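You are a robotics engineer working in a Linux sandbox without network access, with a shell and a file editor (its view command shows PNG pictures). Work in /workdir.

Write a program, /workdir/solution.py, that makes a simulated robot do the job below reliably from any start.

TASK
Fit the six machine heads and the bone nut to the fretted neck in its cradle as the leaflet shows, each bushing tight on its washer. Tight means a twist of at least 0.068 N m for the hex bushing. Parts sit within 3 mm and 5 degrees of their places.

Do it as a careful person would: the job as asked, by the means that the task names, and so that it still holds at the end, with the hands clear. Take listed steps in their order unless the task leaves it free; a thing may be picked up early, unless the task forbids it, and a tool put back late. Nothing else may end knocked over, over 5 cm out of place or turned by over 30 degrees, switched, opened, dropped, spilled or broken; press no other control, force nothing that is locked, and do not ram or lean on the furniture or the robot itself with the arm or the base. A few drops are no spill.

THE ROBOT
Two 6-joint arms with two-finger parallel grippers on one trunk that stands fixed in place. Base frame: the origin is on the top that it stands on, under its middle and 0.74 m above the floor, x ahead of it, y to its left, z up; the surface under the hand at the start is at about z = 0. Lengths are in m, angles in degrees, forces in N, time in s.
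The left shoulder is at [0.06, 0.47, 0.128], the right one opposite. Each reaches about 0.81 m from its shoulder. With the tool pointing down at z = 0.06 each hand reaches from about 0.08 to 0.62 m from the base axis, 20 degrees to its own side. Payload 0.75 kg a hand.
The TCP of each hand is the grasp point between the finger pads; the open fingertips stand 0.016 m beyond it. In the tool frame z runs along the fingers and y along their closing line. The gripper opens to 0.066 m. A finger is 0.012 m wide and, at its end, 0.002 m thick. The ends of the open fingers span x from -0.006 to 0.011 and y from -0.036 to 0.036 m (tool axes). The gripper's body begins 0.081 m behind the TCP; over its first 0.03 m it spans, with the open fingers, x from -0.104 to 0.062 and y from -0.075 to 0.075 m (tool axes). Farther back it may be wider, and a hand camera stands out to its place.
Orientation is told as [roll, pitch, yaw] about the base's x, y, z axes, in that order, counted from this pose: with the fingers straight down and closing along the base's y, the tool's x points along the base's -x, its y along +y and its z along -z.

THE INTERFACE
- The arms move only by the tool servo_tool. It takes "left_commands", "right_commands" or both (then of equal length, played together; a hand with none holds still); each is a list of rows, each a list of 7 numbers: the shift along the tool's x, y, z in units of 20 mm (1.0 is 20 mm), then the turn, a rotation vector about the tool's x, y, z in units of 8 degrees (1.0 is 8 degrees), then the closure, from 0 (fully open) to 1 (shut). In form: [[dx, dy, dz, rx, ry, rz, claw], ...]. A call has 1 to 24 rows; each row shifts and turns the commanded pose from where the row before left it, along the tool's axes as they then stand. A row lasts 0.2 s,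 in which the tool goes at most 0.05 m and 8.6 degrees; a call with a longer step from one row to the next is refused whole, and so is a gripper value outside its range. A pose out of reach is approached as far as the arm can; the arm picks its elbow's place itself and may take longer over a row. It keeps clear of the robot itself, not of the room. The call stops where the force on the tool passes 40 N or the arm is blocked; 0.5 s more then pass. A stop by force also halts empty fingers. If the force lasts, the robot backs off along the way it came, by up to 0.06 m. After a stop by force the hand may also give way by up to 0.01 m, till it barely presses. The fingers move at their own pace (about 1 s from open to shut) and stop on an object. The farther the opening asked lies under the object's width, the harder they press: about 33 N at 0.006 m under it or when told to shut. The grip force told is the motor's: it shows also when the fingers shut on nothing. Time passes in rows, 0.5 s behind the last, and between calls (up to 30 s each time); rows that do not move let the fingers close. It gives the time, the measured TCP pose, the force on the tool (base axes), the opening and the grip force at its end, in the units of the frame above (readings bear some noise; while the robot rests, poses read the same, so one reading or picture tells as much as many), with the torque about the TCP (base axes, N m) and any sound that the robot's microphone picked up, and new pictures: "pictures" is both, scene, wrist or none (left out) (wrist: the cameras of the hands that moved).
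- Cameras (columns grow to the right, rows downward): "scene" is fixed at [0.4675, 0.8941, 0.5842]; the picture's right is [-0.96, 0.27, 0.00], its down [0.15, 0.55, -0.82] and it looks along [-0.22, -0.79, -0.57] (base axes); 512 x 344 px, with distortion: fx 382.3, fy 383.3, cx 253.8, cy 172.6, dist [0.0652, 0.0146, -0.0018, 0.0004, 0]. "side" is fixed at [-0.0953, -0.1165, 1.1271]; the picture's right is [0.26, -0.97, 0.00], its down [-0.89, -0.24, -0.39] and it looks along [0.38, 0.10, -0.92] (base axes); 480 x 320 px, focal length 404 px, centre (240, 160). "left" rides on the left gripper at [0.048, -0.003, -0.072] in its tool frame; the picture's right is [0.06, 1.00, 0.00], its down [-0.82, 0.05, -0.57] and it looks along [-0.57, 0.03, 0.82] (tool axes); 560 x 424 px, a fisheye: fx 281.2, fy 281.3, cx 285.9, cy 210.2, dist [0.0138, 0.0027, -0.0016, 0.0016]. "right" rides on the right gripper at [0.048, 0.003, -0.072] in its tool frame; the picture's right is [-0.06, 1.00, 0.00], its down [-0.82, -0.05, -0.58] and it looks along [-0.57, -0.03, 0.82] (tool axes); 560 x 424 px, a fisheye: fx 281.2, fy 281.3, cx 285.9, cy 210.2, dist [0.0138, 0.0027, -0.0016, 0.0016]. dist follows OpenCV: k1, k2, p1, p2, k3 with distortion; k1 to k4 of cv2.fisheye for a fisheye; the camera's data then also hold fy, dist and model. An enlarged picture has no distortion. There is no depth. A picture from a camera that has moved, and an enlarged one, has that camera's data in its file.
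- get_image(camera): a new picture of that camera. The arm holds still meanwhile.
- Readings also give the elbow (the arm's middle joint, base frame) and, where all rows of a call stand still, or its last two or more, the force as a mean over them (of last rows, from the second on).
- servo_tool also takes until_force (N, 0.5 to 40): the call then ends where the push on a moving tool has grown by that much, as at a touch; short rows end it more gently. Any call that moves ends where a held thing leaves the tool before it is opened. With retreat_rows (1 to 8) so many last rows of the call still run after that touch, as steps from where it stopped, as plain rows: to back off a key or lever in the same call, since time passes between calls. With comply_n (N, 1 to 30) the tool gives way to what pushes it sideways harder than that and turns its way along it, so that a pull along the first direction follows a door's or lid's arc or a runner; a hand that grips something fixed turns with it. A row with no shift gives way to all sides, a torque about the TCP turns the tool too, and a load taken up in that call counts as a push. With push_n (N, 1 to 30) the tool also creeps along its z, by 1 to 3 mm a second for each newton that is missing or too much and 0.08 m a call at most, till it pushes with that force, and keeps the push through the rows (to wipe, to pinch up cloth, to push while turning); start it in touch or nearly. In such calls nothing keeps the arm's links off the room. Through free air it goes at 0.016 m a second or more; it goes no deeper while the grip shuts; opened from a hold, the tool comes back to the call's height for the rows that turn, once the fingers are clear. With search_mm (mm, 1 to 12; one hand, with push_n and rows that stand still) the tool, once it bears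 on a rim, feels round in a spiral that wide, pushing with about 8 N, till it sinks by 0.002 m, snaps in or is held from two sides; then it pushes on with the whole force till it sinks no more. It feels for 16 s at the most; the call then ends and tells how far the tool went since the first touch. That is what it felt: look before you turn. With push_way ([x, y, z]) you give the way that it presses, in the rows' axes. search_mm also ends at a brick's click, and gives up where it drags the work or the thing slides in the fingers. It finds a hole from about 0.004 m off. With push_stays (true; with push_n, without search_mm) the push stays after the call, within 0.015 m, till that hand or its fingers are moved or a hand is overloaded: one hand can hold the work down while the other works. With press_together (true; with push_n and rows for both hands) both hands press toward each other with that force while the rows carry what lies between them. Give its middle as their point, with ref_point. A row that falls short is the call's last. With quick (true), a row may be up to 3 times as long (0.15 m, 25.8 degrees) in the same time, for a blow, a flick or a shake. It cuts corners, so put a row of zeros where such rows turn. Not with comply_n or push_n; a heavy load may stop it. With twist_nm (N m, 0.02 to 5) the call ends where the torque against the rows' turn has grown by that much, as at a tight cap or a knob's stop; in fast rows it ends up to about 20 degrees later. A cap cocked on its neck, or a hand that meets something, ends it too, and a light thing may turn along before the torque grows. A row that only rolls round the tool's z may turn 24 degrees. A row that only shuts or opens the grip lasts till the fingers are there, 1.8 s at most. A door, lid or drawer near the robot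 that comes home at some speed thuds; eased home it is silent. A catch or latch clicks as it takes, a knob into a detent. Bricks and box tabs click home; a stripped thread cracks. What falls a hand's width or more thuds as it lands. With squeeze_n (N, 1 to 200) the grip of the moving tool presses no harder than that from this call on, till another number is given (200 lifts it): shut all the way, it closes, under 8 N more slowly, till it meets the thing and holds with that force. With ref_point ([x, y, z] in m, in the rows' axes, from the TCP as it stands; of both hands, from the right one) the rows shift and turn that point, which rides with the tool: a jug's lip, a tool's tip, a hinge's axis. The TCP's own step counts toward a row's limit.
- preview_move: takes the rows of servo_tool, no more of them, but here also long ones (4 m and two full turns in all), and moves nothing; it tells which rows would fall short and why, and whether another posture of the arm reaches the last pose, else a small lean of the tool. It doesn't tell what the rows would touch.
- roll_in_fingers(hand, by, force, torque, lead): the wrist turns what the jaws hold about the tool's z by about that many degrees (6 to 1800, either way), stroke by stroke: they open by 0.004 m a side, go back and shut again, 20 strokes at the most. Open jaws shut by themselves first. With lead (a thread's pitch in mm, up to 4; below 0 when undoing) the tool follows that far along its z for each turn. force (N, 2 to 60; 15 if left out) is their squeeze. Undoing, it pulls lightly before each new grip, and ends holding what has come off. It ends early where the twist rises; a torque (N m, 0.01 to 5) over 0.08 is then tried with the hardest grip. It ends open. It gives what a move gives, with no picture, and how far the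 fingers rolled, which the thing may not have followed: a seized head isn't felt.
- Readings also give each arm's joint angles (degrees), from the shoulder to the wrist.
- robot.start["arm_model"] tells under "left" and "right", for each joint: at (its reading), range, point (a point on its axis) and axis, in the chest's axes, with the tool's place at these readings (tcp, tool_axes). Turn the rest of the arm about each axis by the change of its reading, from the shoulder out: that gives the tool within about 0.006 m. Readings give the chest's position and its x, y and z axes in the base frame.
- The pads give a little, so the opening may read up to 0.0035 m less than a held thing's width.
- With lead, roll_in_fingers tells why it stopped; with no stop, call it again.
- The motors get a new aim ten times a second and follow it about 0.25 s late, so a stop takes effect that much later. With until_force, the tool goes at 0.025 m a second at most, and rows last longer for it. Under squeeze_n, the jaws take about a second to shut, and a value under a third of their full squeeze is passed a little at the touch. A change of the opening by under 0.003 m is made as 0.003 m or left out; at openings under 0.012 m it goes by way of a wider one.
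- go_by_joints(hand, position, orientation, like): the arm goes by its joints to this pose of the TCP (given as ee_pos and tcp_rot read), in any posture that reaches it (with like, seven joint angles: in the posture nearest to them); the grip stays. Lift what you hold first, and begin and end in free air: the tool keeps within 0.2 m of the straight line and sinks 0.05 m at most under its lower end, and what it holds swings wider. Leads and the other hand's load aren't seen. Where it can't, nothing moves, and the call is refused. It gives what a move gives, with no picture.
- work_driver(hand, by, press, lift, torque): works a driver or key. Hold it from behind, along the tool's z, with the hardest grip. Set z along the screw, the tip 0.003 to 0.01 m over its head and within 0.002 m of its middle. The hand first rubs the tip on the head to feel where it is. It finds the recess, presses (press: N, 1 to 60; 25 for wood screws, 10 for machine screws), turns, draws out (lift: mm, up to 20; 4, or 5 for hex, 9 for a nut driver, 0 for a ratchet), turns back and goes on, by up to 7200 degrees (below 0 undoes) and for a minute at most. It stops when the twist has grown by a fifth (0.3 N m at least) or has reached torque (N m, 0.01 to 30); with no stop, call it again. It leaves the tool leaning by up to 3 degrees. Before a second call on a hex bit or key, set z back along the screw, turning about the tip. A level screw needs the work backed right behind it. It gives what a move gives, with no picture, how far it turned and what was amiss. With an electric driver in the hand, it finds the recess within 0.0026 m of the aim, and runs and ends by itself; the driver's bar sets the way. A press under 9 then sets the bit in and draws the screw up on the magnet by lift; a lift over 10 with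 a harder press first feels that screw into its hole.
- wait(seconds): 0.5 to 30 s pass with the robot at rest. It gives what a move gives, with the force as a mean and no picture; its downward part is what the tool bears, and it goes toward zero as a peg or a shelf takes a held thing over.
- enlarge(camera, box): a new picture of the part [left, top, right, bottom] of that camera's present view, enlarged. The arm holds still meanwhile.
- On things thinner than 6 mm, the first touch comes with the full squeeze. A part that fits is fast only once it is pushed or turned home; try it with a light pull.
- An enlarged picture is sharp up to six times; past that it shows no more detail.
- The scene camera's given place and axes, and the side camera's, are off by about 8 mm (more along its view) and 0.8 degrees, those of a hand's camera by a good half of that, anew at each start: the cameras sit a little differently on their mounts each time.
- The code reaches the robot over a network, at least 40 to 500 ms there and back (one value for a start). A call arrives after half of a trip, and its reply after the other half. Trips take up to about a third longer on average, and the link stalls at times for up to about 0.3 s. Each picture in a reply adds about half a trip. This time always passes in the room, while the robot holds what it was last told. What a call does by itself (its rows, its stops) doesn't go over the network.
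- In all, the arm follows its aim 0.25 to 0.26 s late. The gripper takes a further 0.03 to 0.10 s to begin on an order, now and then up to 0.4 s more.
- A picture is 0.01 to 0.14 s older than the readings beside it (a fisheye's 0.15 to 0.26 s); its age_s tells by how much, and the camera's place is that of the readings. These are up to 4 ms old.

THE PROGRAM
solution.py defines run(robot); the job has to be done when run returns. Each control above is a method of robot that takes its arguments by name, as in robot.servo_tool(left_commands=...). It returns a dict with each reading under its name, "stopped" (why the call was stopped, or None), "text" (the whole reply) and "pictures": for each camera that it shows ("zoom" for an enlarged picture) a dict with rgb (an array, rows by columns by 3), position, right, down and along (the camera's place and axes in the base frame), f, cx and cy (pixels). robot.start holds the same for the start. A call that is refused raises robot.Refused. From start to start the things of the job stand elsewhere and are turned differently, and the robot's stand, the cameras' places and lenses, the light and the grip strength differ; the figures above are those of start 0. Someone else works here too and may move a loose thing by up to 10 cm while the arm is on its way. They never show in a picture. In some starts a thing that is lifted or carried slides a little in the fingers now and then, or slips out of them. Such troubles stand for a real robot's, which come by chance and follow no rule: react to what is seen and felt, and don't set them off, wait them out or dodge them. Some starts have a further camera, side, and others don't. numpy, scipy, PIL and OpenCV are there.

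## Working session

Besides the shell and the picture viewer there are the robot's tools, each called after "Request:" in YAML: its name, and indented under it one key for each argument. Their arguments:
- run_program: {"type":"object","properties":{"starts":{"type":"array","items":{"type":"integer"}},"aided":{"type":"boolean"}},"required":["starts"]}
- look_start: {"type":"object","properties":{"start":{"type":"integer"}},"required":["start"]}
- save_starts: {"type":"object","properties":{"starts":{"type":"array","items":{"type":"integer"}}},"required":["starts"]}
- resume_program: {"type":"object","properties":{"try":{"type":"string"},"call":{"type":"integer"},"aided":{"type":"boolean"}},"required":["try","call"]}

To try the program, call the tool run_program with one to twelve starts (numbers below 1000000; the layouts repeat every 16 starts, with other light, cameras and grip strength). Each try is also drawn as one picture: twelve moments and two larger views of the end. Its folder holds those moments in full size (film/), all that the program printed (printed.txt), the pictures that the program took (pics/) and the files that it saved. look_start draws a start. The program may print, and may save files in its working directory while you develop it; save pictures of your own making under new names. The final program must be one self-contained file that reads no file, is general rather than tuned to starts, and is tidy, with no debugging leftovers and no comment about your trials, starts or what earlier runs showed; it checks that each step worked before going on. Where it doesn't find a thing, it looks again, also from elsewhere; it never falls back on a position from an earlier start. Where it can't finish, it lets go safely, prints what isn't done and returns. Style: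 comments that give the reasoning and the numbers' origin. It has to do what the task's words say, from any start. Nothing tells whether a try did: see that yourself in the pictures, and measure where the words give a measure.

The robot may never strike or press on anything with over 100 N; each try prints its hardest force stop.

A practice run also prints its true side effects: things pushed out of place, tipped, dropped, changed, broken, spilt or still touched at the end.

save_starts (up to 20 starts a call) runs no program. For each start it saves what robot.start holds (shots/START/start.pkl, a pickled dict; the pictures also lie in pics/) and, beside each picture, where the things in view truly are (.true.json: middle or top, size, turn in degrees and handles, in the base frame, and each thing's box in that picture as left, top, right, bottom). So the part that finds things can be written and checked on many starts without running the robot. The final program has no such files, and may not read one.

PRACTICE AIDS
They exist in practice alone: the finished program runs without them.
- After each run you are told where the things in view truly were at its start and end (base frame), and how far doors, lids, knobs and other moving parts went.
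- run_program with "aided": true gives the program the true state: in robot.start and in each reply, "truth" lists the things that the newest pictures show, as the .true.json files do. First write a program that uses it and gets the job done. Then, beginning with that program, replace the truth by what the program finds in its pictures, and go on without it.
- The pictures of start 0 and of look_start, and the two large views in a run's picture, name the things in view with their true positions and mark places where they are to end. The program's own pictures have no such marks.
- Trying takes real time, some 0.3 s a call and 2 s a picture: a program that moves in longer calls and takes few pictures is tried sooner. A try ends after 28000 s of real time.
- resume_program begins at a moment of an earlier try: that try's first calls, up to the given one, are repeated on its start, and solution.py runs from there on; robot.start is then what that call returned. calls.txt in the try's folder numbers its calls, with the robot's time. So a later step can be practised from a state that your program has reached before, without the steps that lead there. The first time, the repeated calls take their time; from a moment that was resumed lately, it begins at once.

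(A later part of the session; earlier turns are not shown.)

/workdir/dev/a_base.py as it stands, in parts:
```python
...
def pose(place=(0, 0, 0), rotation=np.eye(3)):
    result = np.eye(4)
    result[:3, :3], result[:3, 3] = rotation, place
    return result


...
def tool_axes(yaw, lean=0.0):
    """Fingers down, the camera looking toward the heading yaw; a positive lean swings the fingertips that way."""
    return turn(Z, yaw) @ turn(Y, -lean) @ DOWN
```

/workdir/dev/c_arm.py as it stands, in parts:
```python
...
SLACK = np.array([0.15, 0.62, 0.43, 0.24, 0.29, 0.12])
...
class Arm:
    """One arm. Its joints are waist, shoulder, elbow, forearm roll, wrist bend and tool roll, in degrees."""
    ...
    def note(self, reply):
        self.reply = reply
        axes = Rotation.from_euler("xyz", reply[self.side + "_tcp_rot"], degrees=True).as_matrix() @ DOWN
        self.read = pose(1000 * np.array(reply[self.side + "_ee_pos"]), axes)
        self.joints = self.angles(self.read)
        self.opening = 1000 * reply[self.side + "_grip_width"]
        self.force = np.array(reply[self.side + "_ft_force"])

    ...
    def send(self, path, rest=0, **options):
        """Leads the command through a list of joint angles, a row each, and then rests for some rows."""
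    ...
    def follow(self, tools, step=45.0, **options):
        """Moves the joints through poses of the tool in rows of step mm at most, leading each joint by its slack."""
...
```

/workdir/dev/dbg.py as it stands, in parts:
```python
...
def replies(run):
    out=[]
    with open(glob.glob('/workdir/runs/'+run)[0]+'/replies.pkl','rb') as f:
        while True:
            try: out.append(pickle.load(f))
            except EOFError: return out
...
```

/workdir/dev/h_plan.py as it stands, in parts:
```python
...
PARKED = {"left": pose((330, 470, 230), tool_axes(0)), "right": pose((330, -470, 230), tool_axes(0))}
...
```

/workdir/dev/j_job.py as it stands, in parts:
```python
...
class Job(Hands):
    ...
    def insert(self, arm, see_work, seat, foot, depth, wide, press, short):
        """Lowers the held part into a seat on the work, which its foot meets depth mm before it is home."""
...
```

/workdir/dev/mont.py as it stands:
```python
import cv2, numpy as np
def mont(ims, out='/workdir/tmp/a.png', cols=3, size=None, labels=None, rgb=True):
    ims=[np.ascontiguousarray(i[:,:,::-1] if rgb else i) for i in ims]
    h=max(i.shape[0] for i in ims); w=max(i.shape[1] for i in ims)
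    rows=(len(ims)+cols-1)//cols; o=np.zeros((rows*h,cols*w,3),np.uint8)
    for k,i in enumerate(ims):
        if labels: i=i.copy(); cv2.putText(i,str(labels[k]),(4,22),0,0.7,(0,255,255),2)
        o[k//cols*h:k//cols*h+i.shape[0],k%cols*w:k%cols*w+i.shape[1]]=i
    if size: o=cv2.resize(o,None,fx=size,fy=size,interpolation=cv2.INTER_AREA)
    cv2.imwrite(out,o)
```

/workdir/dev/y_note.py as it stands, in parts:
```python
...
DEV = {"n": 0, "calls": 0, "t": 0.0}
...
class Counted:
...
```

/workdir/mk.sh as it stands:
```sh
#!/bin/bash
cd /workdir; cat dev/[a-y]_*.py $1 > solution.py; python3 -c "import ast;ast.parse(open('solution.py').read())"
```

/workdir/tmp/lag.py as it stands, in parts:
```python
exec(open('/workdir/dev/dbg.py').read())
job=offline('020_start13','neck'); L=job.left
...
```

View /workdir/tmp/a.png

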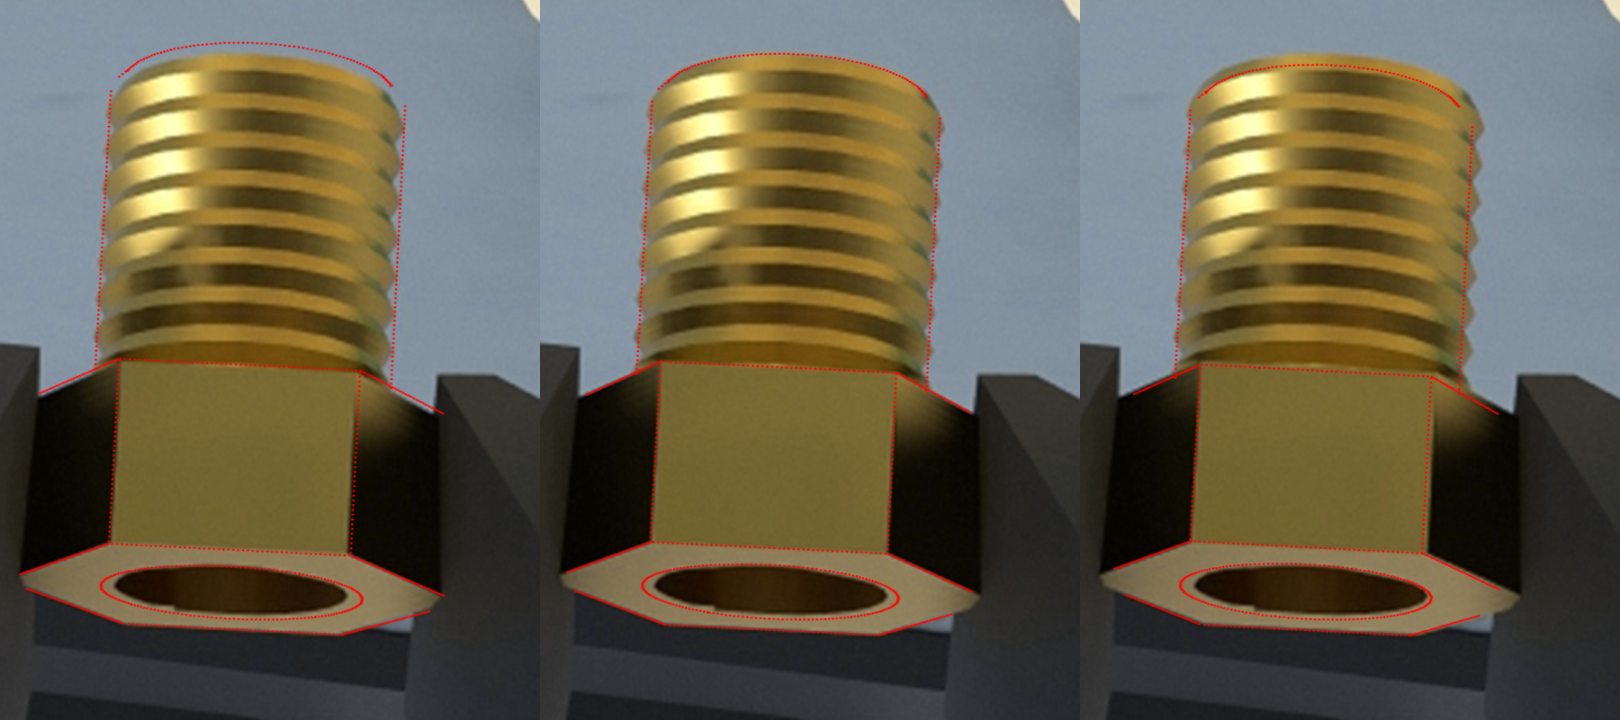

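```bash
cd /workdir; python3 - <<'E'
import sys; sys.path.insert(0,'dev')
from mont import mont
import cv2
mont([cv2.resize(cv2.imread(f'runs/020_start13/n{k}.jpg'),None,fx=1.5,fy=1.5,interpolation=cv2.INTER_CUBIC) for k in (222,224,191,193)],cols=2,labels=[222,224,191,193],rgb=False,size=0.95)
E
```

```text
(no output)
```

View /workdir/tmp/a.png

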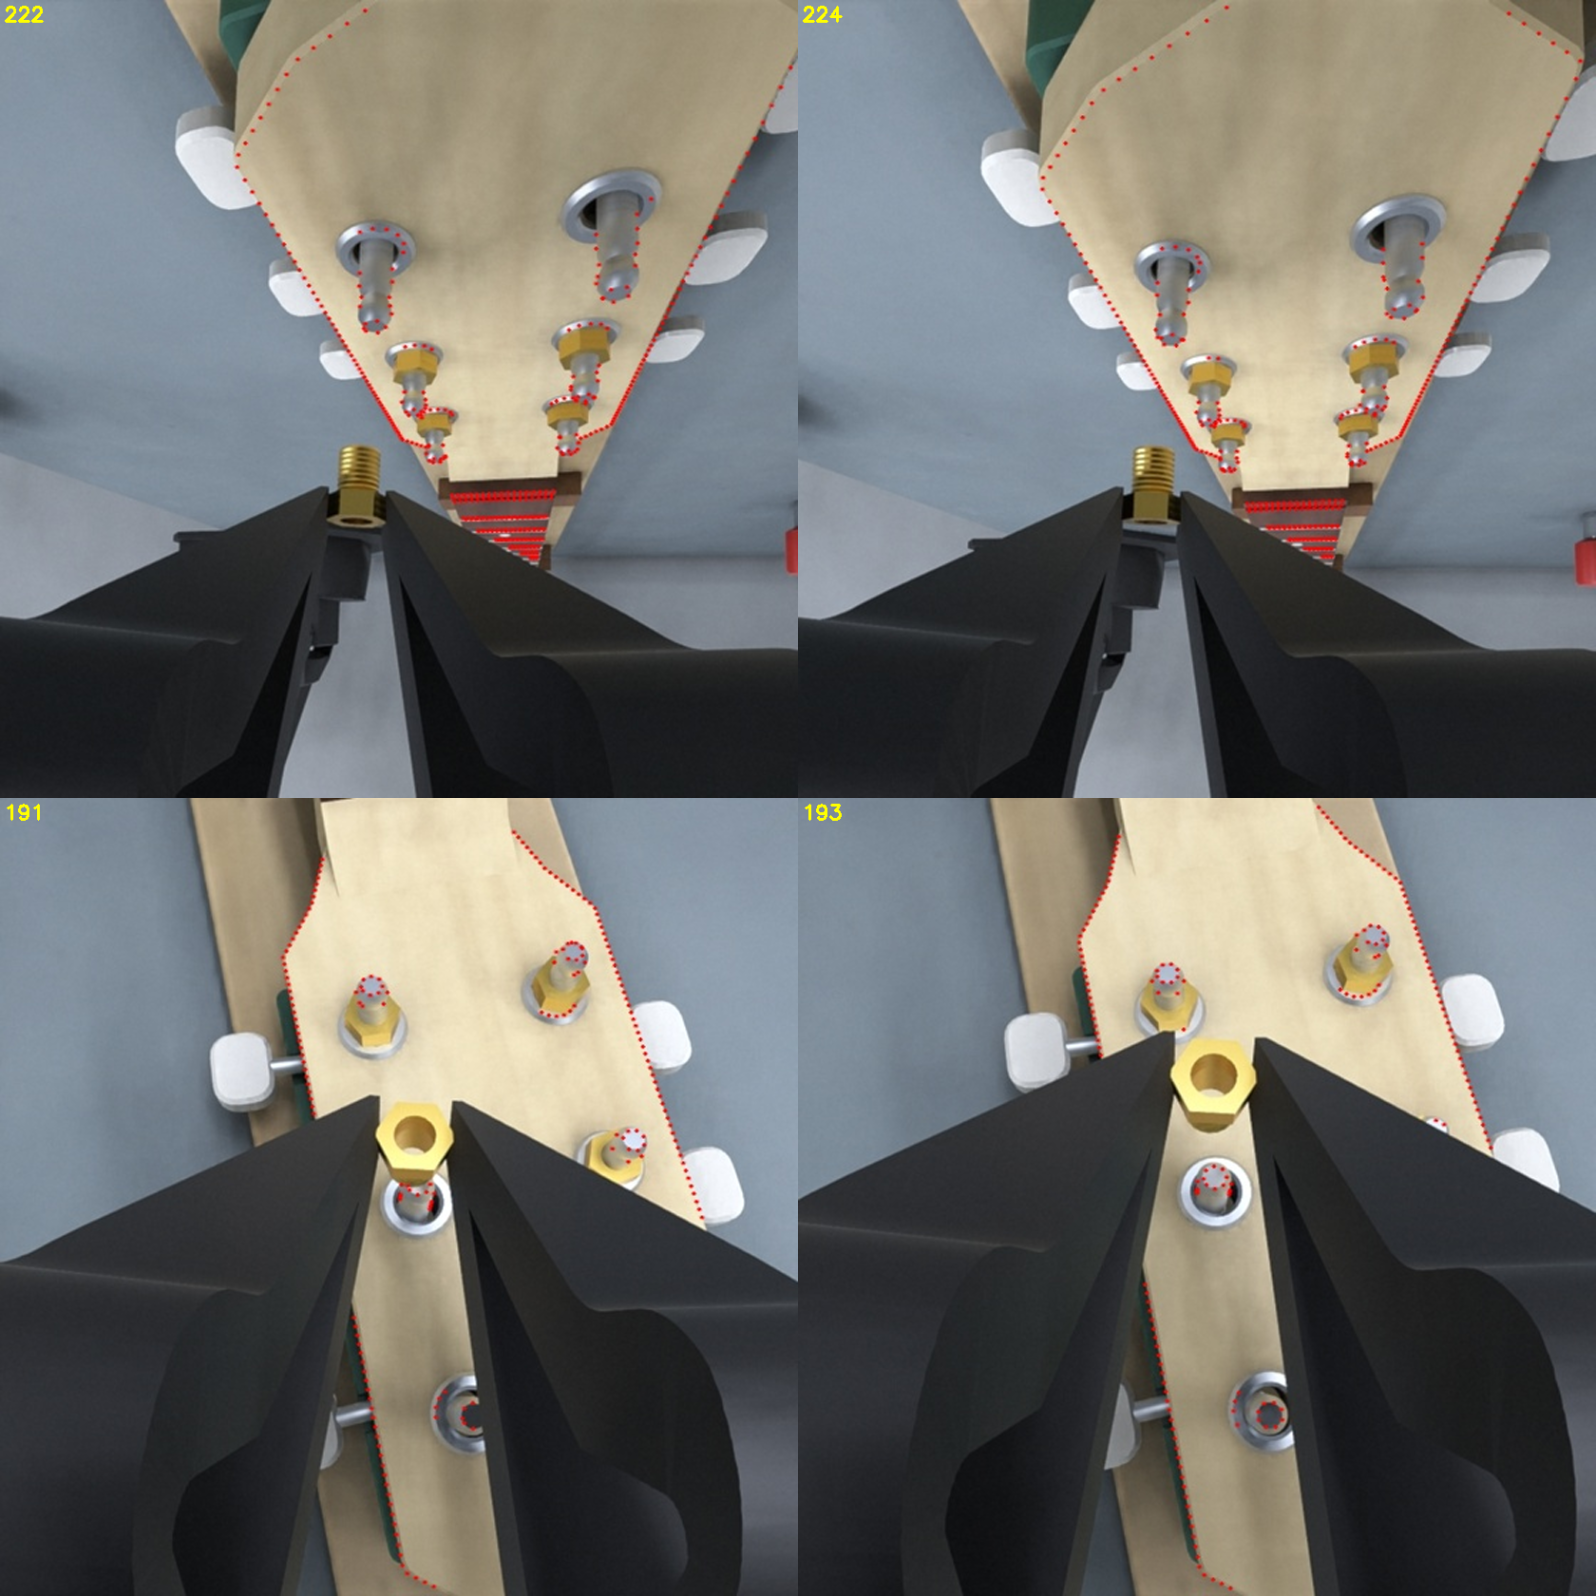

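```bash
cd /workdir; cat tmp/lag.py tmp/lag2.py; python3 - <<'E'
exec(open('dev/dbg.py').read())
R=replies('020_start13')
print(R[200][1],R[200][2]); print({k:v for k,v in R[200][3].items()})
E
head -5 runs/020_start13/calls.txt; ls runs/020_start13 | grep -v jpg
```

```text
exec(open('/workdir/dev/dbg.py').read())
job=offline('020_start13','neck'); L=job.left
R=[r for r in replies('020_start13') if r[1]=='servo_tool']
cmd=None; D=[]; prev=None
for n,name,k,r,aims in R:
    if 'left_commands' not in k: continue
    L.note(r); q=L.joints
    rows=np.array(k['left_commands'])
    if r['stopped'] or 'push_n' in k:
        cmd=L.read.copy() if r['stopped'] else None; prev=None; tag=n; continue
    if cmd is None: continue
    for row in rows: cmd=cmd@pose(row[:3]*20,turn(np.radians(row[3:6]*8)))
    J=L.rates(q,L.read[:3,3]); J=np.degrees(J); J[:3]/=1000
    tau=-J.T@np.r_[r['left_ft_force'],r['left_ft_torque']]
    a=L.angles(cmd)
    if prev is not None: D.append((n,tag,q,wrap(a-q),tau,q-prev[0],a-prev[1],aims[0][0],L.opening,len(rows)))
    prev=(q,a)
pickle.dump(D,open('tmp/lag.pkl','wb'))
print(len(D))
tags=np.array([d[1] for d in D]); lag=np.array([d[3] for d in D]); tau=np.array([d[4] for d in D]); q=np.array([d[2] for d in D])
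for t in np.unique(tags):
    m=tags==t
    if m.sum()<12: continue
    out=[]
    for j in range(6):
        c=np.polyfit(lag[m,j],tau[m,j],1); out.append('%.2f/%+.2f(%.2f)'%(c[0],-c[1]/c[0],np.std(np.polyval(c,lag[m,j])-tau[m,j])/c[0]))
    print(t,m.sum(),*out)
import pickle,numpy as np
np.set_printoptions(precision=2, suppress=True, linewidth=220)
D=pickle.load(open('tmp/lag.pkl','rb'))
for d in [d for d in D if 787<=d[0]<=850]:
    n,tag,q,lag,tau,dq,da,aim,op,nr=d
    print(n,nr,'q',q[:3].round(0),'da',da[:3],'dq',dq[:3],'lag',lag[:5],'bel',(aim-q)[:3],'tau',tau[:3].round(1))
enlarge {'camera': 'left', 'box': [149, 0, 423, 273]}
{'stopped': None, '1.50 times; it has an f, cx and cy of its own': ''}
1 0.8 s servo_tool
2 0.9 s enlarge
3 1.8 s servo_tool
4 1.9 s enlarge
5 5.9 s servo_tool
calls.txt
cp_neck.pkl
cp_washers.pkl
film
film.png
log.txt
pics
printed.txt
replies.pkl
solution.py
views.pkl
```

```bash
cd /workdir; python3 - <<'E'
exec(open('dev/dbg.py').read())
R=replies('020_start13')
print(R[202][1],R[202][2]); print({k:v for k,v in R[202][3].items()})
E
cat > tmp/lag3.py <<'E'
import pickle,numpy as np
np.set_printoptions(precision=2, suppress=True, linewidth=220, sign=' ',floatmode='fixed')
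D=pickle.load(open('tmp/lag.pkl','rb'))
for d in [d for d in D if 978<=d[0]<=1010 or 1133<=d[0]<=1170]:
    n,tag,q,lag,tau,dq,da,aim,op,nr=d
    print(n,'%2d'%nr,'q',q[:3].round(0).astype(int),'da',da[:3],'dq',dq[:5],'lag',lag[:5],'bel',(aim-q)[:3])
E
python3 tmp/lag3.py
```

```text
servo_tool {'left_commands': [[0.08183689498862493, 0.07271010368889108, 0.20232343137974595, -0.00674080085645431, 0.06641128227354874, -0.019392003873165475, 1.0], [0.0816884734605452, 0.07256220647079488, 0.20217730870921002, -0.006554061338362454, 0.0664207032307955, -0.019423724820930036, 1.0]]}
{'stopped': None, 't': 556.1, 'left_ee_pos': [0.3175, 0.0429, 0.0811], 'left_tcp_rot': [0.1, -10.8, -55.9], 'left_ft_force': [-2.5, 2.8, 0.5], 'left_ft_torque': [-0.12, -0.14, -0.01], 'left_grip_width': 0.013, 'left_gripper_force': 25.1, 'left_joint angles': [59.2, 24.4, 0.0, 84.9, -0.9, 59.9, 3.6], 'left_elbow': [0.1511, 0.317, 0.3769], 'right_ee_pos': [0.3293, -0.4807, 0.2338], 'right_tcp_rot': [-3.6, -0.6, 0.0], 'right_ft_force': [-0.5, 0.9, -0.6], 'right_ft_torque': [0.0, 0.01, -0.01], 'right_grip_width': 0.0549, 'right_gripper_force': 0.0, 'right_joint angles': [0.4, -17.4, 0.0, 107.2, -3.6, 89.6, 0.3], 'right_elbow': [0.027, -0.47, 0.432], "left joints allow a turn about the tool's z of": [170.0, -170.0], 'chest position': [-0.0, 0.0002, 0.128], 'chest axes': [[1.0, 0.0, 0.0], [0.0, 1.0, 0.0], [0.0, 0.0, 1.0]], 'stops so far': '1, the hardest at 42 N'}
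978 24 q [-42   5 107] da [-28.76  -9.96  -4.63] dq [-29.04 -12.01  -4.70  13.03 -11.61] lag [ 0.02  0.99 -0.52 -0.03 -0.33] bel [ 28.95  11.39   4.29]
979 12 q [-41  20 105] da [ 0.74 14.23 -1.51] dq [  0.48  14.68  -1.49 -54.81 -15.93] lag [ 0.27  0.54 -0.54  0.39 -0.10] bel [28.46 -3.29  5.78]
982  3 q [-41  19 108] da [-0.31 -1.97  3.35] dq [-0.01 -0.46  2.52 -3.18 -2.31] lag [-0.03 -0.98  0.30  0.30 -0.25] bel [ 0.16  1.08 -2.95]
983  1 q [-42  19 108] da [-0.39  0.72 -0.58] dq [-0.55 -0.06  0.02 -0.40 -0.51] lag [ 0.14 -0.20 -0.30  0.70  0.26] bel [ 0.38 -0.84  0.41]
984  1 q [-42  19 108] da [ 0.28  0.26  0.49] dq [ 0.13  0.03  0.19 -0.11  0.06] lag [ 0.29  0.03  0.01  0.82  0.20] bel [-0.13 -0.14 -0.36]
985  1 q [-42  19 108] da [ 0.05  0.35 -0.52] dq [ 0.10  0.01 -0.01  0.03  0.10] lag [ 0.24  0.37 -0.50  0.78  0.10] bel [ 0.05  0.11  0.15]
986  1 q [-42  19 108] da [-0.01  0.37 -0.13] dq [ 0.07  0.02 -0.06  0.06  0.07] lag [ 0.16  0.72 -0.57  0.73  0.04] bel [ 0.03  0.43 -0.31]
987  1 q [-42  20 108] da [-0.21  0.37 -0.11] dq [ 0.03  0.27  0.08 -0.03 -0.02] lag [-0.08  0.82 -0.75  0.76  0.05] bel [-0.01  0.53 -0.51]
988  1 q [-42  20 108] da [-0.08  0.15 -0.16] dq [-0.19  0.19 -0.29  0.05 -0.00] lag [ 0.03  0.78 -0.62  0.70  0.05] bel [-0.04  0.71 -0.33]
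989  1 q [-42  20 108] da [ 0.22 -0.00  0.48] dq [ 0.07  0.13  0.01  0.17 -0.00] lag [ 0.18  0.65 -0.15  0.54  0.05] bel [-0.18  0.74 -0.50]
990  1 q [-42  20 108] da [-0.01 -0.73  0.00] dq [ 0.19  0.04 -0.06  0.18  0.39] lag [-0.03 -0.12 -0.08  0.36 -0.33] bel [-0.16  0.70  0.05]
991  1 q [-42  20 108] da [-0.24 -0.02 -0.56] dq [-0.15  0.03 -0.17 -0.06 -0.08] lag [-0.12 -0.17 -0.47  0.41 -0.25] bel [-0.02 -0.06  0.22]
992  1 q [-42  20 107] da [ 0.02  0.95 -0.04] dq [-0.10  0.26 -0.47 -0.11 -0.04] lag [ 0.00  0.52 -0.03  0.53 -0.22] bel [-0.16 -0.34  0.13]
993  1 q [-42  20 107] da [ 0.01  0.19  0.59] dq [-0.01  0.03 -0.01 -0.09 -0.09] lag [ 0.02  0.68  0.57  0.63 -0.13] bel [-0.14  0.58  0.10]
994  1 q [-42  20 107] da [ 0.01  0.19  0.16] dq [ 0.02  0.04  0.00 -0.07  0.07] lag [ 0.01  0.84  0.73  0.70 -0.20] bel [-0.15  0.73  0.70]
995  4 q [-42  18 105] da [-0.05 -4.02 -2.53] dq [-0.17 -1.92 -1.86  3.52  1.93] lag [ 0.13 -1.27  0.06  0.28 -0.08] bel [ 0.03  2.84  2.72]
998  4 q [-42  19 108] da [ 0.21  2.43  2.85] dq [ 0.27  0.51  2.48 -3.39 -1.60] lag [ 0.07  0.66  0.43 -0.15 -0.43] bel [-0.25 -1.69 -2.30]
999  1 q [-41  19 108] da [ 0.27  0.43  0.00] dq [ 0.22  0.36  0.14 -0.38 -0.13] lag [ 0.12  0.73  0.29  0.23 -0.30] bel [-0.28  0.37  0.29]
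1000  1 q [-41  20 108] da [-0.19  0.38 -0.01] dq [ 0.01  0.43  0.16 -0.36 -0.05] lag [-0.08  0.68  0.12  0.59 -0.25] bel [-0.01  0.37  0.14]
1001  1 q [-41  20 108] da [-0.02  0.25 -0.49] dq [ 0.01  0.26  0.07 -0.06 -0.05] lag [-0.11  0.67 -0.43  0.65 -0.20] bel [-0.21  0.49  0.07]
1002  1 q [-41  20 108] da [-0.03  0.03 -0.08] dq [ 0.01  0.03 -0.11  0.37  0.04] lag [-0.15  0.68 -0.41  0.28 -0.24] bel [-0.24  0.71 -0.31]
1003  1 q [-41  20 108] da [-0.07  0.02 -0.11] dq [-0.07  0.02 -0.09  0.04 -0.05] lag [-0.14  0.67 -0.42  0.25 -0.19] bel [-0.20  0.72 -0.30]
1004  1 q [-42  20 108] da [-0.02  0.37 -0.11] dq [-0.03  0.30 -0.07 -0.05 -0.02] lag [-0.13  0.74 -0.46  0.29 -0.17] bel [-0.23  0.44 -0.35]
1005  1 q [-42  21 108] da [ 0.00  0.36 -0.09] dq [ 0.02  0.36  0.01 -0.28 -0.00] lag [-0.15  0.74 -0.56  0.57 -0.17] bel [-0.28  0.45 -0.47]
1006  1 q [-42  21 108] da [ 0.01  0.36 -0.08] dq [-0.02  0.46 -0.23  0.20  0.04] lag [-0.11  0.63 -0.41  0.37 -0.21] bel [-0.25  0.34 -0.32]
1007  1 q [-42  21 108] da [ 0.02  0.34 -0.05] dq [-0.05  0.21  0.00 -0.02 -0.12] lag [-0.05  0.76 -0.47  0.40 -0.10] bel [-0.19  0.49 -0.40]
1008  1 q [-42  22 107] da [ 0.03  0.34 -0.05] dq [ 0.04  0.29 -0.14 -0.00  0.07] lag [-0.06  0.81 -0.38  0.40 -0.17] bel [-0.22  0.53 -0.32]
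1009  1 q [-42  22 108] da [ 0.00  0.00  0.00] dq [-0.02  0.11  0.12 -0.19 -0.15] lag [-0.05  0.70 -0.50  0.59 -0.02] bel [-0.17  0.76 -0.48]
1010  4 q [-42  19 106] da [ 0.01 -4.27 -1.14] dq [ 0.01 -2.80 -1.18  3.22  1.88] lag [-0.05 -0.77 -0.47  0.46  0.10] bel [-0.19  3.56  0.69]
1133  4 q [-64  17 111] da [-0.05 -4.65 -1.26] dq [-0.27 -3.46 -1.12 -0.83  3.88] lag [ 0.13 -0.58 -0.32 -0.01  0.26] bel [ 0.17  4.35  0.85]
1134 24 q [-41   5 108] da [ 22.46 -11.46  -2.18] dq [ 22.46 -12.42  -3.04 -48.35 -10.11] lag [ 0.13  0.38  0.54 -0.01 -0.12] bel [-22.34  11.80   2.66]
1135 14 q [-41  11 118] da [-0.04  6.23  9.36] dq [ -0.05   6.10   9.68 -45.18 -16.25] lag [ 0.14  0.50  0.23  0.70  0.14] bel [-22.29   5.70  -7.02]
1138  3 q [-41  11 118] da [-0.20  0.41  0.06] dq [-0.06  0.18  0.13  0.36  0.92] lag [ 0.00  0.74  0.15  0.42  0.26] bel [ 0.21  0.44  0.30]
1139  1 q [-41  12 118] da [-0.03  0.67 -0.79] dq [ 0.04  0.74 -0.05 -0.01  0.18] lag [-0.07  0.67 -0.60  0.42  0.08] bel [-0.03  0.12  0.39]
1140  1 q [-41  12 118] da [-0.01  0.46 -0.43] dq [-0.07  0.47 -0.32 -0.02 -0.11] lag [-0.00  0.66 -0.71  0.44  0.19] bel [ 0.02  0.32 -0.08]
1141  1 q [-41  12 118] da [ 0.02  0.18 -0.16] dq [ 0.04  0.18 -0.18  0.01  0.02] lag [-0.02  0.66 -0.70  0.43  0.16] bel [-0.02  0.60 -0.34]
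1142  1 q [-41  13 118] da [ 0.00  0.41 -0.10] dq [-0.03  0.28 -0.09 -0.37  0.03] lag [ 0.02  0.80 -0.70  0.80  0.12] bel [ 0.04  0.50 -0.41]
1143  1 q [-42  13 117] da [ 0.07  0.32  0.04] dq [-0.03  0.07 -0.10 -0.03 -0.05] lag [ 0.12  1.05 -0.56  0.83  0.17] bel [ 0.06  0.85 -0.41]
1144  4 q [-42  10 116] da [-0.02 -4.47 -1.50] dq [-0.23 -2.78 -1.11  3.05  1.71] lag [ 0.33 -0.65 -0.95  1.17  0.73] bel [ 0.36  3.95  0.74]
1147  4 q [-42  11 118] da [-0.00  2.31  2.96] dq [ 0.06  1.27  1.32 -1.84 -1.64] lag [ 0.26  0.40  0.68 -0.13 -0.38] bel [ 0.32 -1.89 -2.06]
1148  1 q [-42  11 118] da [ 0.11  0.39 -0.61] dq [ 0.06  0.31  0.07 -0.32 -0.16] lag [ 0.32  0.47  0.00  0.18 -0.21] bel [ 0.23  0.17  0.76]
1149  1 q [-42  12 118] da [ 0.07  0.39 -0.14] dq [ 0.10  0.28 -0.05 -0.05 -0.07] lag [ 0.29  0.58 -0.08  0.24 -0.15] bel [ 0.25  0.28  0.21]
1150  1 q [-42  12 118] da [-0.02  0.40 -0.11] dq [-0.07  0.33  0.08 -0.14 -0.26] lag [ 0.34  0.64 -0.26  0.38  0.10] bel [ 0.39  0.33 -0.00]
1151  1 q [-42  12 118] da [-0.01  0.42 -0.11] dq [ 0.04  0.18 -0.11  0.05  0.01] lag [ 0.29  0.88 -0.26  0.34  0.09] bel [ 0.33  0.55  0.00]
1152  1 q [-42  13 117] da [-0.19  0.39 -0.07] dq [-0.02  0.35 -0.35 -0.07  0.25] lag [ 0.12  0.93  0.02  0.41 -0.17] bel [ 0.34  0.62  0.24]
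1153  1 q [-42  13 117] da [ 0.20  0.27  0.53] dq [ 0.02  0.03  0.01 -0.07  0.03] lag [ 0.30  1.16  0.54  0.50 -0.21] bel [ 0.13  0.99  0.16]
1154  4 q [-42  10 116] da [-0.24 -4.57 -2.54] dq [-0.04 -2.99 -1.18  4.04  2.08] lag [ 0.11 -0.41 -0.82  0.28  0.38] bel [ 0.36  4.25  1.88]
1157  4 q [-40  12 120] da [ 1.65  3.74  4.64] dq [  1.38   2.49   3.71 -11.40  -0.20] lag [ 0.38  0.84  0.11  0.13  0.58] bel [-1.19 -3.11 -4.38]
1158  1 q [-40  13 120] da [ 0.23  0.26 -0.04] dq [ 0.07  0.44  0.03 -0.38  0.13] lag [ 0.54  0.66  0.04  0.51  0.46] bel [ 0.40  0.18  0.40]
1159  1 q [-40  13 120] da [ 0.25  0.27 -0.04] dq [ 0.29  0.35  0.05 -0.01  0.01] lag [ 0.50  0.59 -0.04  0.52  0.45] bel [ 0.34  0.09  0.31]
1160  1 q [-40  13 120] da [ 0.02  0.26 -0.56] dq [ 0.17  0.35 -0.29  0.22  0.21] lag [ 0.35  0.49 -0.30  0.30  0.24] bel [ 0.42  0.01  0.57]
1161  1 q [-40  13 120] da [-0.23  0.05 -0.02] dq [ 0.04  0.01 -0.04  0.05  0.04] lag [ 0.08  0.53 -0.28  0.26  0.20] bel [ 0.40  0.26  0.06]
1162  1 q [-40  13 120] da [-0.11  0.05 -0.01] dq [-0.16 -0.00  0.03 -0.06 -0.05] lag [ 0.14  0.59 -0.32  0.31  0.25] bel [ 0.33  0.31  0.01]
1163  1 q [-40  14 119] da [ 0.01  0.40 -0.08] dq [ 0.02  0.28 -0.11 -0.07  0.12] lag [ 0.13  0.70 -0.29  0.38  0.14] bel [ 0.21  0.08  0.10]
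1164  1 q [-40  14 119] da [ 0.03  0.37 -0.04] dq [-0.06  0.26 -0.18 -0.20  0.06] lag [ 0.23  0.82 -0.15  0.58  0.08] bel [ 0.28  0.22  0.21]
1165  1 q [-40  14 119] da [ 0.24  0.30  0.49] dq [ 0.00  0.27  0.00 -0.55  0.07] lag [ 0.46  0.85  0.34  1.14  0.00] bel [ 0.32  0.33  0.16]
1166  1 q [-40  15 119] da [ 0.08  0.30  0.07] dq [ 0.06  0.70 -0.05  0.04  0.14] lag [ 0.48  0.44  0.45  1.10 -0.14] bel [ 0.49 -0.07  0.70]
1167  1 q [-40  15 119] da [ 0.11  0.33  0.03] dq [ 0.00  0.07  0.01 -0.00 -0.03] lag [ 0.59  0.70  0.47  1.10 -0.11] bel [ 0.57  0.15  0.76]
1168  1 q [-40  15 119] da [ 0.12  0.33  0.02] dq [ 0.08  0.11  0.05 -0.19  0.10] lag [ 0.63  0.92  0.44  1.30 -0.21] bel [ 0.60  0.38  0.74]
1169  4 q [-40  12 118] da [-0.59 -4.30 -2.30] dq [-0.02 -2.52 -1.35  2.73  1.10] lag [ 0.06 -0.86 -0.51  0.90  0.41] bel [ 0.73  3.23  2.11]
```

```bash
cd /workdir
cat > tmp/exp11.py <<'E'


def run(robot):
    r = Counted(robot); arm = Arm(r, "left"); right = Arm(r, "right"); DEV["arms"] = [arm, right]
    right.follow([PARKED["right"]])
    rng = np.random.default_rng(0); out = []
    for yaw, lean in ((-60, 0), (-100, -42)):
        arm.follow([pose((300, 80, 200), tool_axes(yaw, lean)), pose((300, 80, 130), tool_axes(yaw, lean))], rest=1)
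        home = arm.aim.copy()
        for top, low, n, rep in ((1.6, 0.6, 6, 1), (2.4, 0.6, 6, 1), (2.4, 0.6, 12, 1), (3.5, 0.8, 12, 1), (1.8, 0.5, 6, 2), (1.8, 0.5, 10, 2)):
            for trial in range(7):
                centre = home + rng.uniform(-0.3, 0.3, 6)
                path = [centre + SLACK * a * (-1) ** k for k, a in enumerate(np.linspace(top, low, n)) for _ in range(rep)] + [centre]
                arm.send(path)
                out.append((yaw, top, low, n, rep, centre, arm.joints.copy()))
        for trial in range(4):
            path = [home + SLACK * a * (-1) ** k for k, a in enumerate(np.linspace(2.4, 0.6, 12))] + [home]
            arm.send(path)
            q0 = arm.joints.copy()
            for k in range(6):
                arm.send([home + np.array([0, 0.6 + 0.3 * k, 0, 0, 0, 0])])
                note("down", k, arm.joints - q0, arm.force)
    pickle.dump(out, open("shake.pkl", "wb"))
    print(robot.preview_move(left_commands=[[0, 0, 0.1, 0, 0, 0, 0]])["text"][:600])
E
./mk.sh tmp/exp11.py
```

```text
(no output)
```

Request:
run_program:
  starts: [1,2]

```text
start 1: the program crashed; ended at 57 s after 24 calls; force stops 0; side effects: none; picture: runs/021_start1/film.png
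truly, at the start (base frame, m): fretted maple neck middle [0.403, -0.222, 0.014], turned -90.0 degrees; slotted bone nut middle [0.125, 0.094, 0.005], turned -167.0 degrees; machine head middle [0.142, 0.223, 0.02], turned 67.0 degrees; dished washer middle [0.457, 0.355, 0.018], turned -90.0 degrees; machine head middle [0.489, 0.092, 0.02], turned 51.0 degrees; dished washer middle [0.457, 0.321, 0.018], turned -90.0 degrees; machine head middle [0.363, 0.271, 0.02], turned 170.0 degrees; dished washer middle [0.457, 0.287, 0.018], turned -90.0 degrees; machine head middle [0.588, 0.198, 0.02], turned 140.0 degrees; dished washer middle [0.457, 0.253, 0.018], turned -90.0 degrees; machine head middle [0.222, 0.335, 0.02], turned -15.0 degrees; dished washer middle [0.457, 0.219, 0.018], turned -90.0 degrees; machine head middle [0.59, 0.334, 0.02], turned -104.0 degrees; dished washer middle [0.457, 0.185, 0.018], turned -90.0 degrees; hex bushing middle [0.369, 0.421, 0.005], turned -93.0 degrees; hex bushing middle [0.338, 0.36, 0.005], turned 23.0 degrees
truly, at the end (base frame, m): fretted maple neck middle [0.403, -0.222, 0.014], turned -90.0 degrees; slotted bone nut middle [0.125, 0.094, 0.005], turned -167.0 degrees; machine head middle [0.142, 0.223, 0.02], turned 67.0 degrees; dished washer middle [0.457, 0.355, 0.018], turned -90.0 degrees; machine head middle [0.489, 0.092, 0.02], turned 51.0 degrees; dished washer middle [0.457, 0.321, 0.018], turned -90.0 degrees; machine head middle [0.363, 0.271, 0.02], turned 170.0 degrees; dished washer middle [0.457, 0.287, 0.018], turned -90.0 degrees; machine head middle [0.588, 0.198, 0.02], turned 140.0 degrees; dished washer middle [0.457, 0.253, 0.018], turned -90.0 degrees; machine head middle [0.222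, 0.335, 0.02], turned -15.0 degrees; dished washer middle [0.457, 0.219, 0.018], turned -90.0 degrees; machine head middle [0.59, 0.334, 0.02], turned -104.0 degrees; dished washer middle [0.457, 0.185, 0.018], turned -90.0 degrees; hex bushing middle [0.369, 0.421, 0.005], turned -93.0 degrees; hex bushing middle [0.338, 0.36, 0.005], turned 23.0 degrees
Traceback (most recent call last):
  File "solution.py", line 1740, in run
    arm.send(path)
    ~~~~~~~~^^^^^^
  File "solution.py", line 507, in send
    stop = self.call(rows[first:first + 24], **options)
  File "solution.py", line 496, in call
    self.note(self.robot.servo_tool(**commands, **options))
              ~~~~~~~~~~~~~~~~~~~~~^^^^^^^^^^^^^^^^^^^^^^^
  File "solution.py", line 1678, in call
    reply = thing(**k)
Refused: row 2 steps farther than a row can; nothing moved

start 2: the program crashed; ended at 56 s after 24 calls; force stops 0; side effects: none; picture: runs/021_start2/film.png
truly, at the start (base frame, m): fretted maple neck middle [0.411, -0.222, 0.014], turned -89.0 degrees; slotted bone nut middle [0.281, 0.234, 0.005], turned -89.0 degrees; machine head middle [0.289, 0.284, 0.02], turned 36.0 degrees; dished washer middle [0.436, 0.399, 0.018], turned -82.0 degrees; machine head middle [0.264, 0.417, 0.02], turned 148.0 degrees; dished washer middle [0.441, 0.365, 0.018], turned -82.0 degrees; machine head middle [0.206, 0.201, 0.02], turned 24.0 degrees; dished washer middle [0.446, 0.332, 0.018], turned -82.0 degrees; machine head middle [0.602, 0.393, 0.02], turned 40.0 degrees; dished washer middle [0.451, 0.298, 0.018], turned -82.0 degrees; machine head middle [0.586, 0.17, 0.02], turned -106.0 degrees; dished washer middle [0.456, 0.264, 0.018], turned -82.0 degrees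; machine head middle [0.577, 0.248, 0.02], turned 134.0 degrees; dished washer middle [0.46, 0.231, 0.018], turned -82.0 degrees; hex bushing middle [0.559, 0.379, 0.005], turned -36.0 degrees; hex bushing middle [0.517, 0.121, 0.005], turned 93.0 degrees
truly, at the end (base frame, m): fretted maple neck middle [0.411, -0.222, 0.014], turned -89.0 degrees; slotted bone nut middle [0.281, 0.234, 0.005], turned -89.0 degrees; machine head middle [0.289, 0.284, 0.02], turned 36.0 degrees; dished washer middle [0.436, 0.399, 0.018], turned -82.0 degrees; machine head middle [0.264, 0.417, 0.02], turned 148.0 degrees; dished washer middle [0.441, 0.365, 0.018], turned -82.0 degrees; machine head middle [0.206, 0.201, 0.02], turned 24.0 degrees; dished washer middle [0.446, 0.332, 0.018], turned -82.0 degrees; machine head middle [0.602, 0.393, 0.02], turned 40.0 degrees; dished washer middle [0.451, 0.298, 0.018], turned -82.0 degrees; machine head middle [0.586, 0.17, 0.02], turned -106.0 degrees; dished washer middle [0.456, 0.264, 0.018], turned -82.0 degrees; machine head middle [0.577, 0.248, 0.02], turned 134.0 degrees; dished washer middle [0.46, 0.231, 0.018], turned -82.0 degrees; hex bushing middle [0.559, 0.379, 0.005], turned -36.0 degrees; hex bushing middle [0.517, 0.121, 0.005], turned 93.0 degrees
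Traceback (most recent call last):
  File "solution.py", line 1740, in run
    arm.send(path)
    ~~~~~~~~^^^^^^
  File "solution.py", line 507, in send
    stop = self.call(rows[first:first + 24], **options)
  File "solution.py", line 496, in call
    self.note(self.robot.servo_tool(**commands, **options))
              ~~~~~~~~~~~~~~~~~~~~~^^^^^^^^^^^^^^^^^^^^^^^
  File "solution.py", line 1678, in call
    reply = thing(**k)
Refused: row 2 steps farther than a row can; nothing moved
```

```bash
cd /workdir; sed -i 's/(3.5, 0.8, 12, 1), /(1.5, 0.3, 12, 1), /' tmp/exp11.py; sed -i 's/centre + SLACK \* a/centre + SLACK * [1, 1, -1, 1, 1, 1] * a/; s/home + SLACK \* a/home + SLACK * [1, 1, -1, 1, 1, 1] * a/' tmp/exp11.py; ./mk.sh tmp/exp11.py
```

```text
(no output)
```

Request:
run_program:
  starts: [1]

```text
start 1: the program ran to its end; ended at 335 s after 144 calls; force stops 0; side effects: none; picture: runs/022_start1/film.png
truly, at the start (base frame, m): fretted maple neck middle [0.403, -0.222, 0.014], turned -90.0 degrees; slotted bone nut middle [0.125, 0.094, 0.005], turned -167.0 degrees; machine head middle [0.142, 0.223, 0.02], turned 67.0 degrees; dished washer middle [0.457, 0.355, 0.018], turned -90.0 degrees; machine head middle [0.489, 0.092, 0.02], turned 51.0 degrees; dished washer middle [0.457, 0.321, 0.018], turned -90.0 degrees; machine head middle [0.363, 0.271, 0.02], turned 170.0 degrees; dished washer middle [0.457, 0.287, 0.018], turned -90.0 degrees; machine head middle [0.588, 0.198, 0.02], turned 140.0 degrees; dished washer middle [0.457, 0.253, 0.018], turned -90.0 degrees; machine head middle [0.222, 0.335, 0.02], turned -15.0 degrees; dished washer middle [0.457, 0.219, 0.018], turned -90.0 degrees; machine head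 middle [0.59, 0.334, 0.02], turned -104.0 degrees; dished washer middle [0.457, 0.185, 0.018], turned -90.0 degrees; hex bushing middle [0.369, 0.421, 0.005], turned -93.0 degrees; hex bushing middle [0.338, 0.36, 0.005], turned 23.0 degrees
truly, at the end (base frame, m): fretted maple neck middle [0.403, -0.222, 0.014], turned -90.0 degrees; slotted bone nut middle [0.125, 0.094, 0.005], turned -167.0 degrees; machine head middle [0.142, 0.223, 0.02], turned 67.0 degrees; dished washer middle [0.457, 0.355, 0.018], turned -90.0 degrees; machine head middle [0.489, 0.092, 0.02], turned 51.0 degrees; dished washer middle [0.457, 0.321, 0.018], turned -90.0 degrees; machine head middle [0.363, 0.271, 0.02], turned 170.0 degrees; dished washer middle [0.457, 0.287, 0.018], turned -90.0 degrees; machine head middle [0.588, 0.198, 0.02], turned 140.0 degrees; dished washer middle [0.457, 0.253, 0.018], turned -90.0 degrees; machine head middle [0.222, 0.335, 0.02], turned -15.0 degrees; dished washer middle [0.457, 0.219, 0.018], turned -90.0 degrees; machine head middle [0.59, 0.334, 0.02], turned -104.0 degrees; dished washer middle [0.457, 0.185, 0.018], turned -90.0 degrees; hex bushing middle [0.369, 0.421, 0.005], turned -93.0 degrees; hex bushing middle [0.338, 0.36, 0.005], turned 23.0 degrees
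every row is in reach
```

```bash
cd /workdir; python3 - <<'E'
import pickle,numpy as np,glob
np.set_printoptions(precision=2, suppress=True, linewidth=220, sign=' ',floatmode='fixed')
d=sorted(glob.glob('runs/022*'))[0]
O=pickle.load(open(d+'/shake.pkl','rb'))
for i in range(0,len(O),7):
    g=O[i:i+7]; e=np.array([o[6]-o[5] for o in g]); print(g[0][:5],'mean',e.mean(0),'sd',e.std(0,ddof=1))
print(open(d+'/log.txt').read())
E
```

```text
(-60, 1.6, 0.6, 6, 1) mean [ 0.24 -0.01 -0.02  0.46  0.87 -0.07] sd [ 0.05  0.13  0.27  0.07  0.17  0.10]
(-60, 2.4, 0.6, 6, 1) mean [ 0.25  0.29 -0.13  0.43  0.77 -0.12] sd [ 0.07  0.11  0.24  0.13  0.26  0.19]
(-60, 2.4, 0.6, 12, 1) mean [ 0.19  0.35 -0.15  0.43  0.83 -0.14] sd [ 0.07  0.09  0.20  0.06  0.25  0.09]
(-60, 1.5, 0.3, 12, 1) mean [ 0.17  0.18 -0.25  0.35  0.84 -0.09] sd [ 0.04  0.18  0.17  0.12  0.15  0.17]
(-60, 1.8, 0.5, 6, 2) mean [ 0.12  0.22 -0.24  0.49  0.94 -0.18] sd [ 0.08  0.15  0.20  0.12  0.24  0.12]
(-60, 1.8, 0.5, 10, 2) mean [ 0.10  0.08 -0.14  0.37  0.94 -0.15] sd [ 0.09  0.11  0.18  0.06  0.13  0.12]
(-100, 1.6, 0.6, 6, 1) mean [ 0.23  0.86 -1.36  0.61 -0.28  0.60] sd [ 0.09  0.33  0.86  0.10  0.21  0.32]
(-100, 2.4, 0.6, 6, 1) mean [ 0.24  1.28 -1.59  0.55 -0.02  0.51] sd [ 0.10  0.26  0.83  0.23  0.19  0.31]
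(-100, 2.4, 0.6, 12, 1) mean [ 0.26  1.40 -1.68  0.60  0.04  0.71] sd [ 0.08  0.13  0.79  0.28  0.14  0.36]
(-100, 1.5, 0.3, 12, 1) mean [ 0.27  1.00 -1.20  0.51 -0.23  0.59] sd [ 0.05  0.33  0.82  0.13  0.17  0.32]
(-100, 1.8, 0.5, 6, 2) mean [ 0.20  0.83 -0.52  0.50 -0.07  0.46] sd [ 0.06  0.26  0.88  0.14  0.24  0.26]
(-100, 1.8, 0.5, 10, 2) mean [ 0.28  1.27 -1.26  0.56 -0.01  0.58] sd [ 0.07  0.24  0.83  0.18  0.07  0.29]
[46 140] down 0 [ 0.01 -0.04  0.06 -0.   -0.12  0.  ] [-0.6  2.1  1.3]
[47 140] down 1 [ 0.01 -0.01  0.14 -0.01 -0.53  0.01] [ 1.1 -2.6  2.5]
[48 141] down 2 [ 0.05  0.55  0.12 -0.09 -0.17  0.06] [-4.1  5.3 -1.3]
[49 142] down 3 [ 0.06  0.63  0.2  -0.09 -0.33  0.07] [-1.7  2.9  0.8]
[50 143] down 4 [ 0.05  0.8   0.06  0.12 -0.26  0.02] [-0.2  1.7  2.8]
[51 144] down 5 [ 0.03  1.4   0.16  0.13 -0.36  0.  ] [-3.2  5.5 -0.6]
[53 148] down 0 [-0.01 -0.03  0.08 -0.01 -0.45  0.08] [-1.1  3.3 -0.2]
[54 149] down 1 [-0.03  0.03 -0.01 -0.   -0.32  0.07] [-0.9  2.9  1.2]
[55 150] down 2 [-0.05  0.72 -0.1   0.02  0.08  0.04] [-5.1  8.4 -2.8]
[56 150] down 3 [-0.04  0.77 -0.17  0.02  0.1   0.05] [-2.2  3.7  1.1]
[57 151] down 4 [-0.04  0.96 -0.12  0.12 -0.05 -0.07] [-3.1  4.1  0.4]
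[58 152] down 5 [-0.04  1.2  -0.21  0.12 -0.19  0.04] [-1.2  0.5  1.5]
[60 156] down 0 [ 0.01 -0.01  0.04  0.   -0.03  0.01] [ 0.7 -1.4  0.4]
[61 157] down 1 [ 0.    0.01  0.03  0.   -0.03 -0.  ] [ 2.3 -3.7  3.3]
[62 158] down 2 [-0.03 -0.06  0.19  0.1  -0.13 -0.05] [-2.2  3.7 -0.4]
[63 159] down 3 [0.01 0.15 0.05 0.01 0.11 0.01] [-2.4  2.1  0.6]
[64 159] down 4 [ 0.01  0.34  0.07 -0.09 -0.01  0.13] [ 0.2 -2.   3.6]
[65 160] down 5 [ 0.    0.79  0.2  -0.07  0.01  0.12] [-1.8  3.5  0.6]
[67 164] down 0 [-0.    0.02 -0.02 -0.   -0.1  -0.  ] [-0.8  2.2  0.1]
[68 165] down 1 [-0.03 -0.    0.04 -0.01 -0.24 -0.03] [ 0.9 -0.4  2.2]
[69 166] down 2 [-0.03  0.2   0.05 -0.1  -0.35 -0.01] [-2.2  3.9  0.9]
[70 167] down 3 [ 0.    0.66  0.06 -0.18 -0.02  0.04] [-3.8  6.4 -1.2]
[71 168] down 4 [ 0.02  0.82  0.03 -0.18 -0.05  0.05] [-2.5  4.4 -0.2]
[72 168] down 5 [-0.02  1.02 -0.01  0.02 -0.11 -0.03] [-0.1  0.6  2.6]
[117 306] down 0 [ 0.    0.07  1.24 -0.02  0.01 -0.36] [-1.   5.9 -5.4]
[118 307] down 1 [ 0.01 -0.06  1.34  0.1  -0.13  0.08] [-5.5 15.8 -8.2]
[119 308] down 2 [-0.02  0.14  2.75 -0.12 -0.17 -0.54] [ 5.4 -8.2  0.2]
[120 308] down 3 [-0.02  0.14  2.44 -0.12 -0.12 -0.28] [-0.9  5.9 -4. ]
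[121 309] down 4 [-0.    0.48  1.74 -0.12 -0.07 -0.36] [-1.5  3.6 -1.8]
[122 310] down 5 [-0.01  1.35  0.7   0.12 -0.24  0.43] [-5.5 18.5 -9.4]
[124 314] down 0 [ 0.03  0.03 -0.04  0.19  0.07 -0.11] [-4.4 14.1 -8.1]
[125 315] down 1 [ 0.02  0.17  0.14  0.21 -0.06  0.36] [-5.  15.5 -8.5]
[126 316] down 2 [ 0.04  0.59 -0.44  0.24  0.12  0.37] [ 1.  -0.2 -1.1]
[127 317] down 3 [ 0.05  0.3   0.61 -0.1  -0.21 -0.06] [-2.5  9.5 -6.1]
[128 317] down 4 [ 0.03  1.84 -1.41  0.24 -0.17  0.62] [ -6.2  19.8 -11.4]
[129 318] down 5 [ 0.03  2.08 -1.17  0.18 -0.08  0.31] [ 1.6 -0.4 -3.5]
[131 322] down 0 [-0.02 -0.61  2.31 -0.33 -0.63 -0.6 ] [-5.2 14.2 -9. ]
[132 323] down 1 [-0.01 -0.15  1.62 -0.34 -0.36 -0.51] [ 2.7 -0.7 -2.3]
[133 324] down 2 [ 0.09  0.22  2.26 -0.63 -0.01 -0.67] [-1.7  6.5 -5.2]
[134 325] down 3 [ 0.11  0.93  0.5  -0.42 -0.47 -0.28] [ -5.4  18.5 -10.2]
[135 326] down 4 [ 0.1   0.96  2.38 -0.61 -0.51 -0.73] [-2.8  9.  -6.9]
[136 326] down 5 [ 0.1   1.12  1.49 -0.37 -0.38 -0.48] [-1.1  4.5 -3.7]
[138 330] down 0 [-0.09 -0.33  1.23  0.06 -0.11 -0.25] [ 0.   1.2 -4.8]
[139 331] down 1 [-0.06 -0.04  0.71 -0.15  0.12 -0.1 ] [ 4.  -9.   1.4]
[140 332] down 2 [-0.05 -0.06  0.75 -0.01  0.15 -0.09] [ 2.4 -2.4 -0.3]
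[141 333] down 3 [-0.07 -0.22  1.39 -0.1  -0.06 -0.3 ] [-4.2 10.6 -4.7]
[142 334] down 4 [-0.02  0.34  0.11 -0.19 -0.04  0.02] [-6.1 15.8 -6.6]
[143 335] down 5 [-0.07  0.98 -0.49  0.01 -0.31 -0.11] [ -6.1  17.9 -10.3]
```

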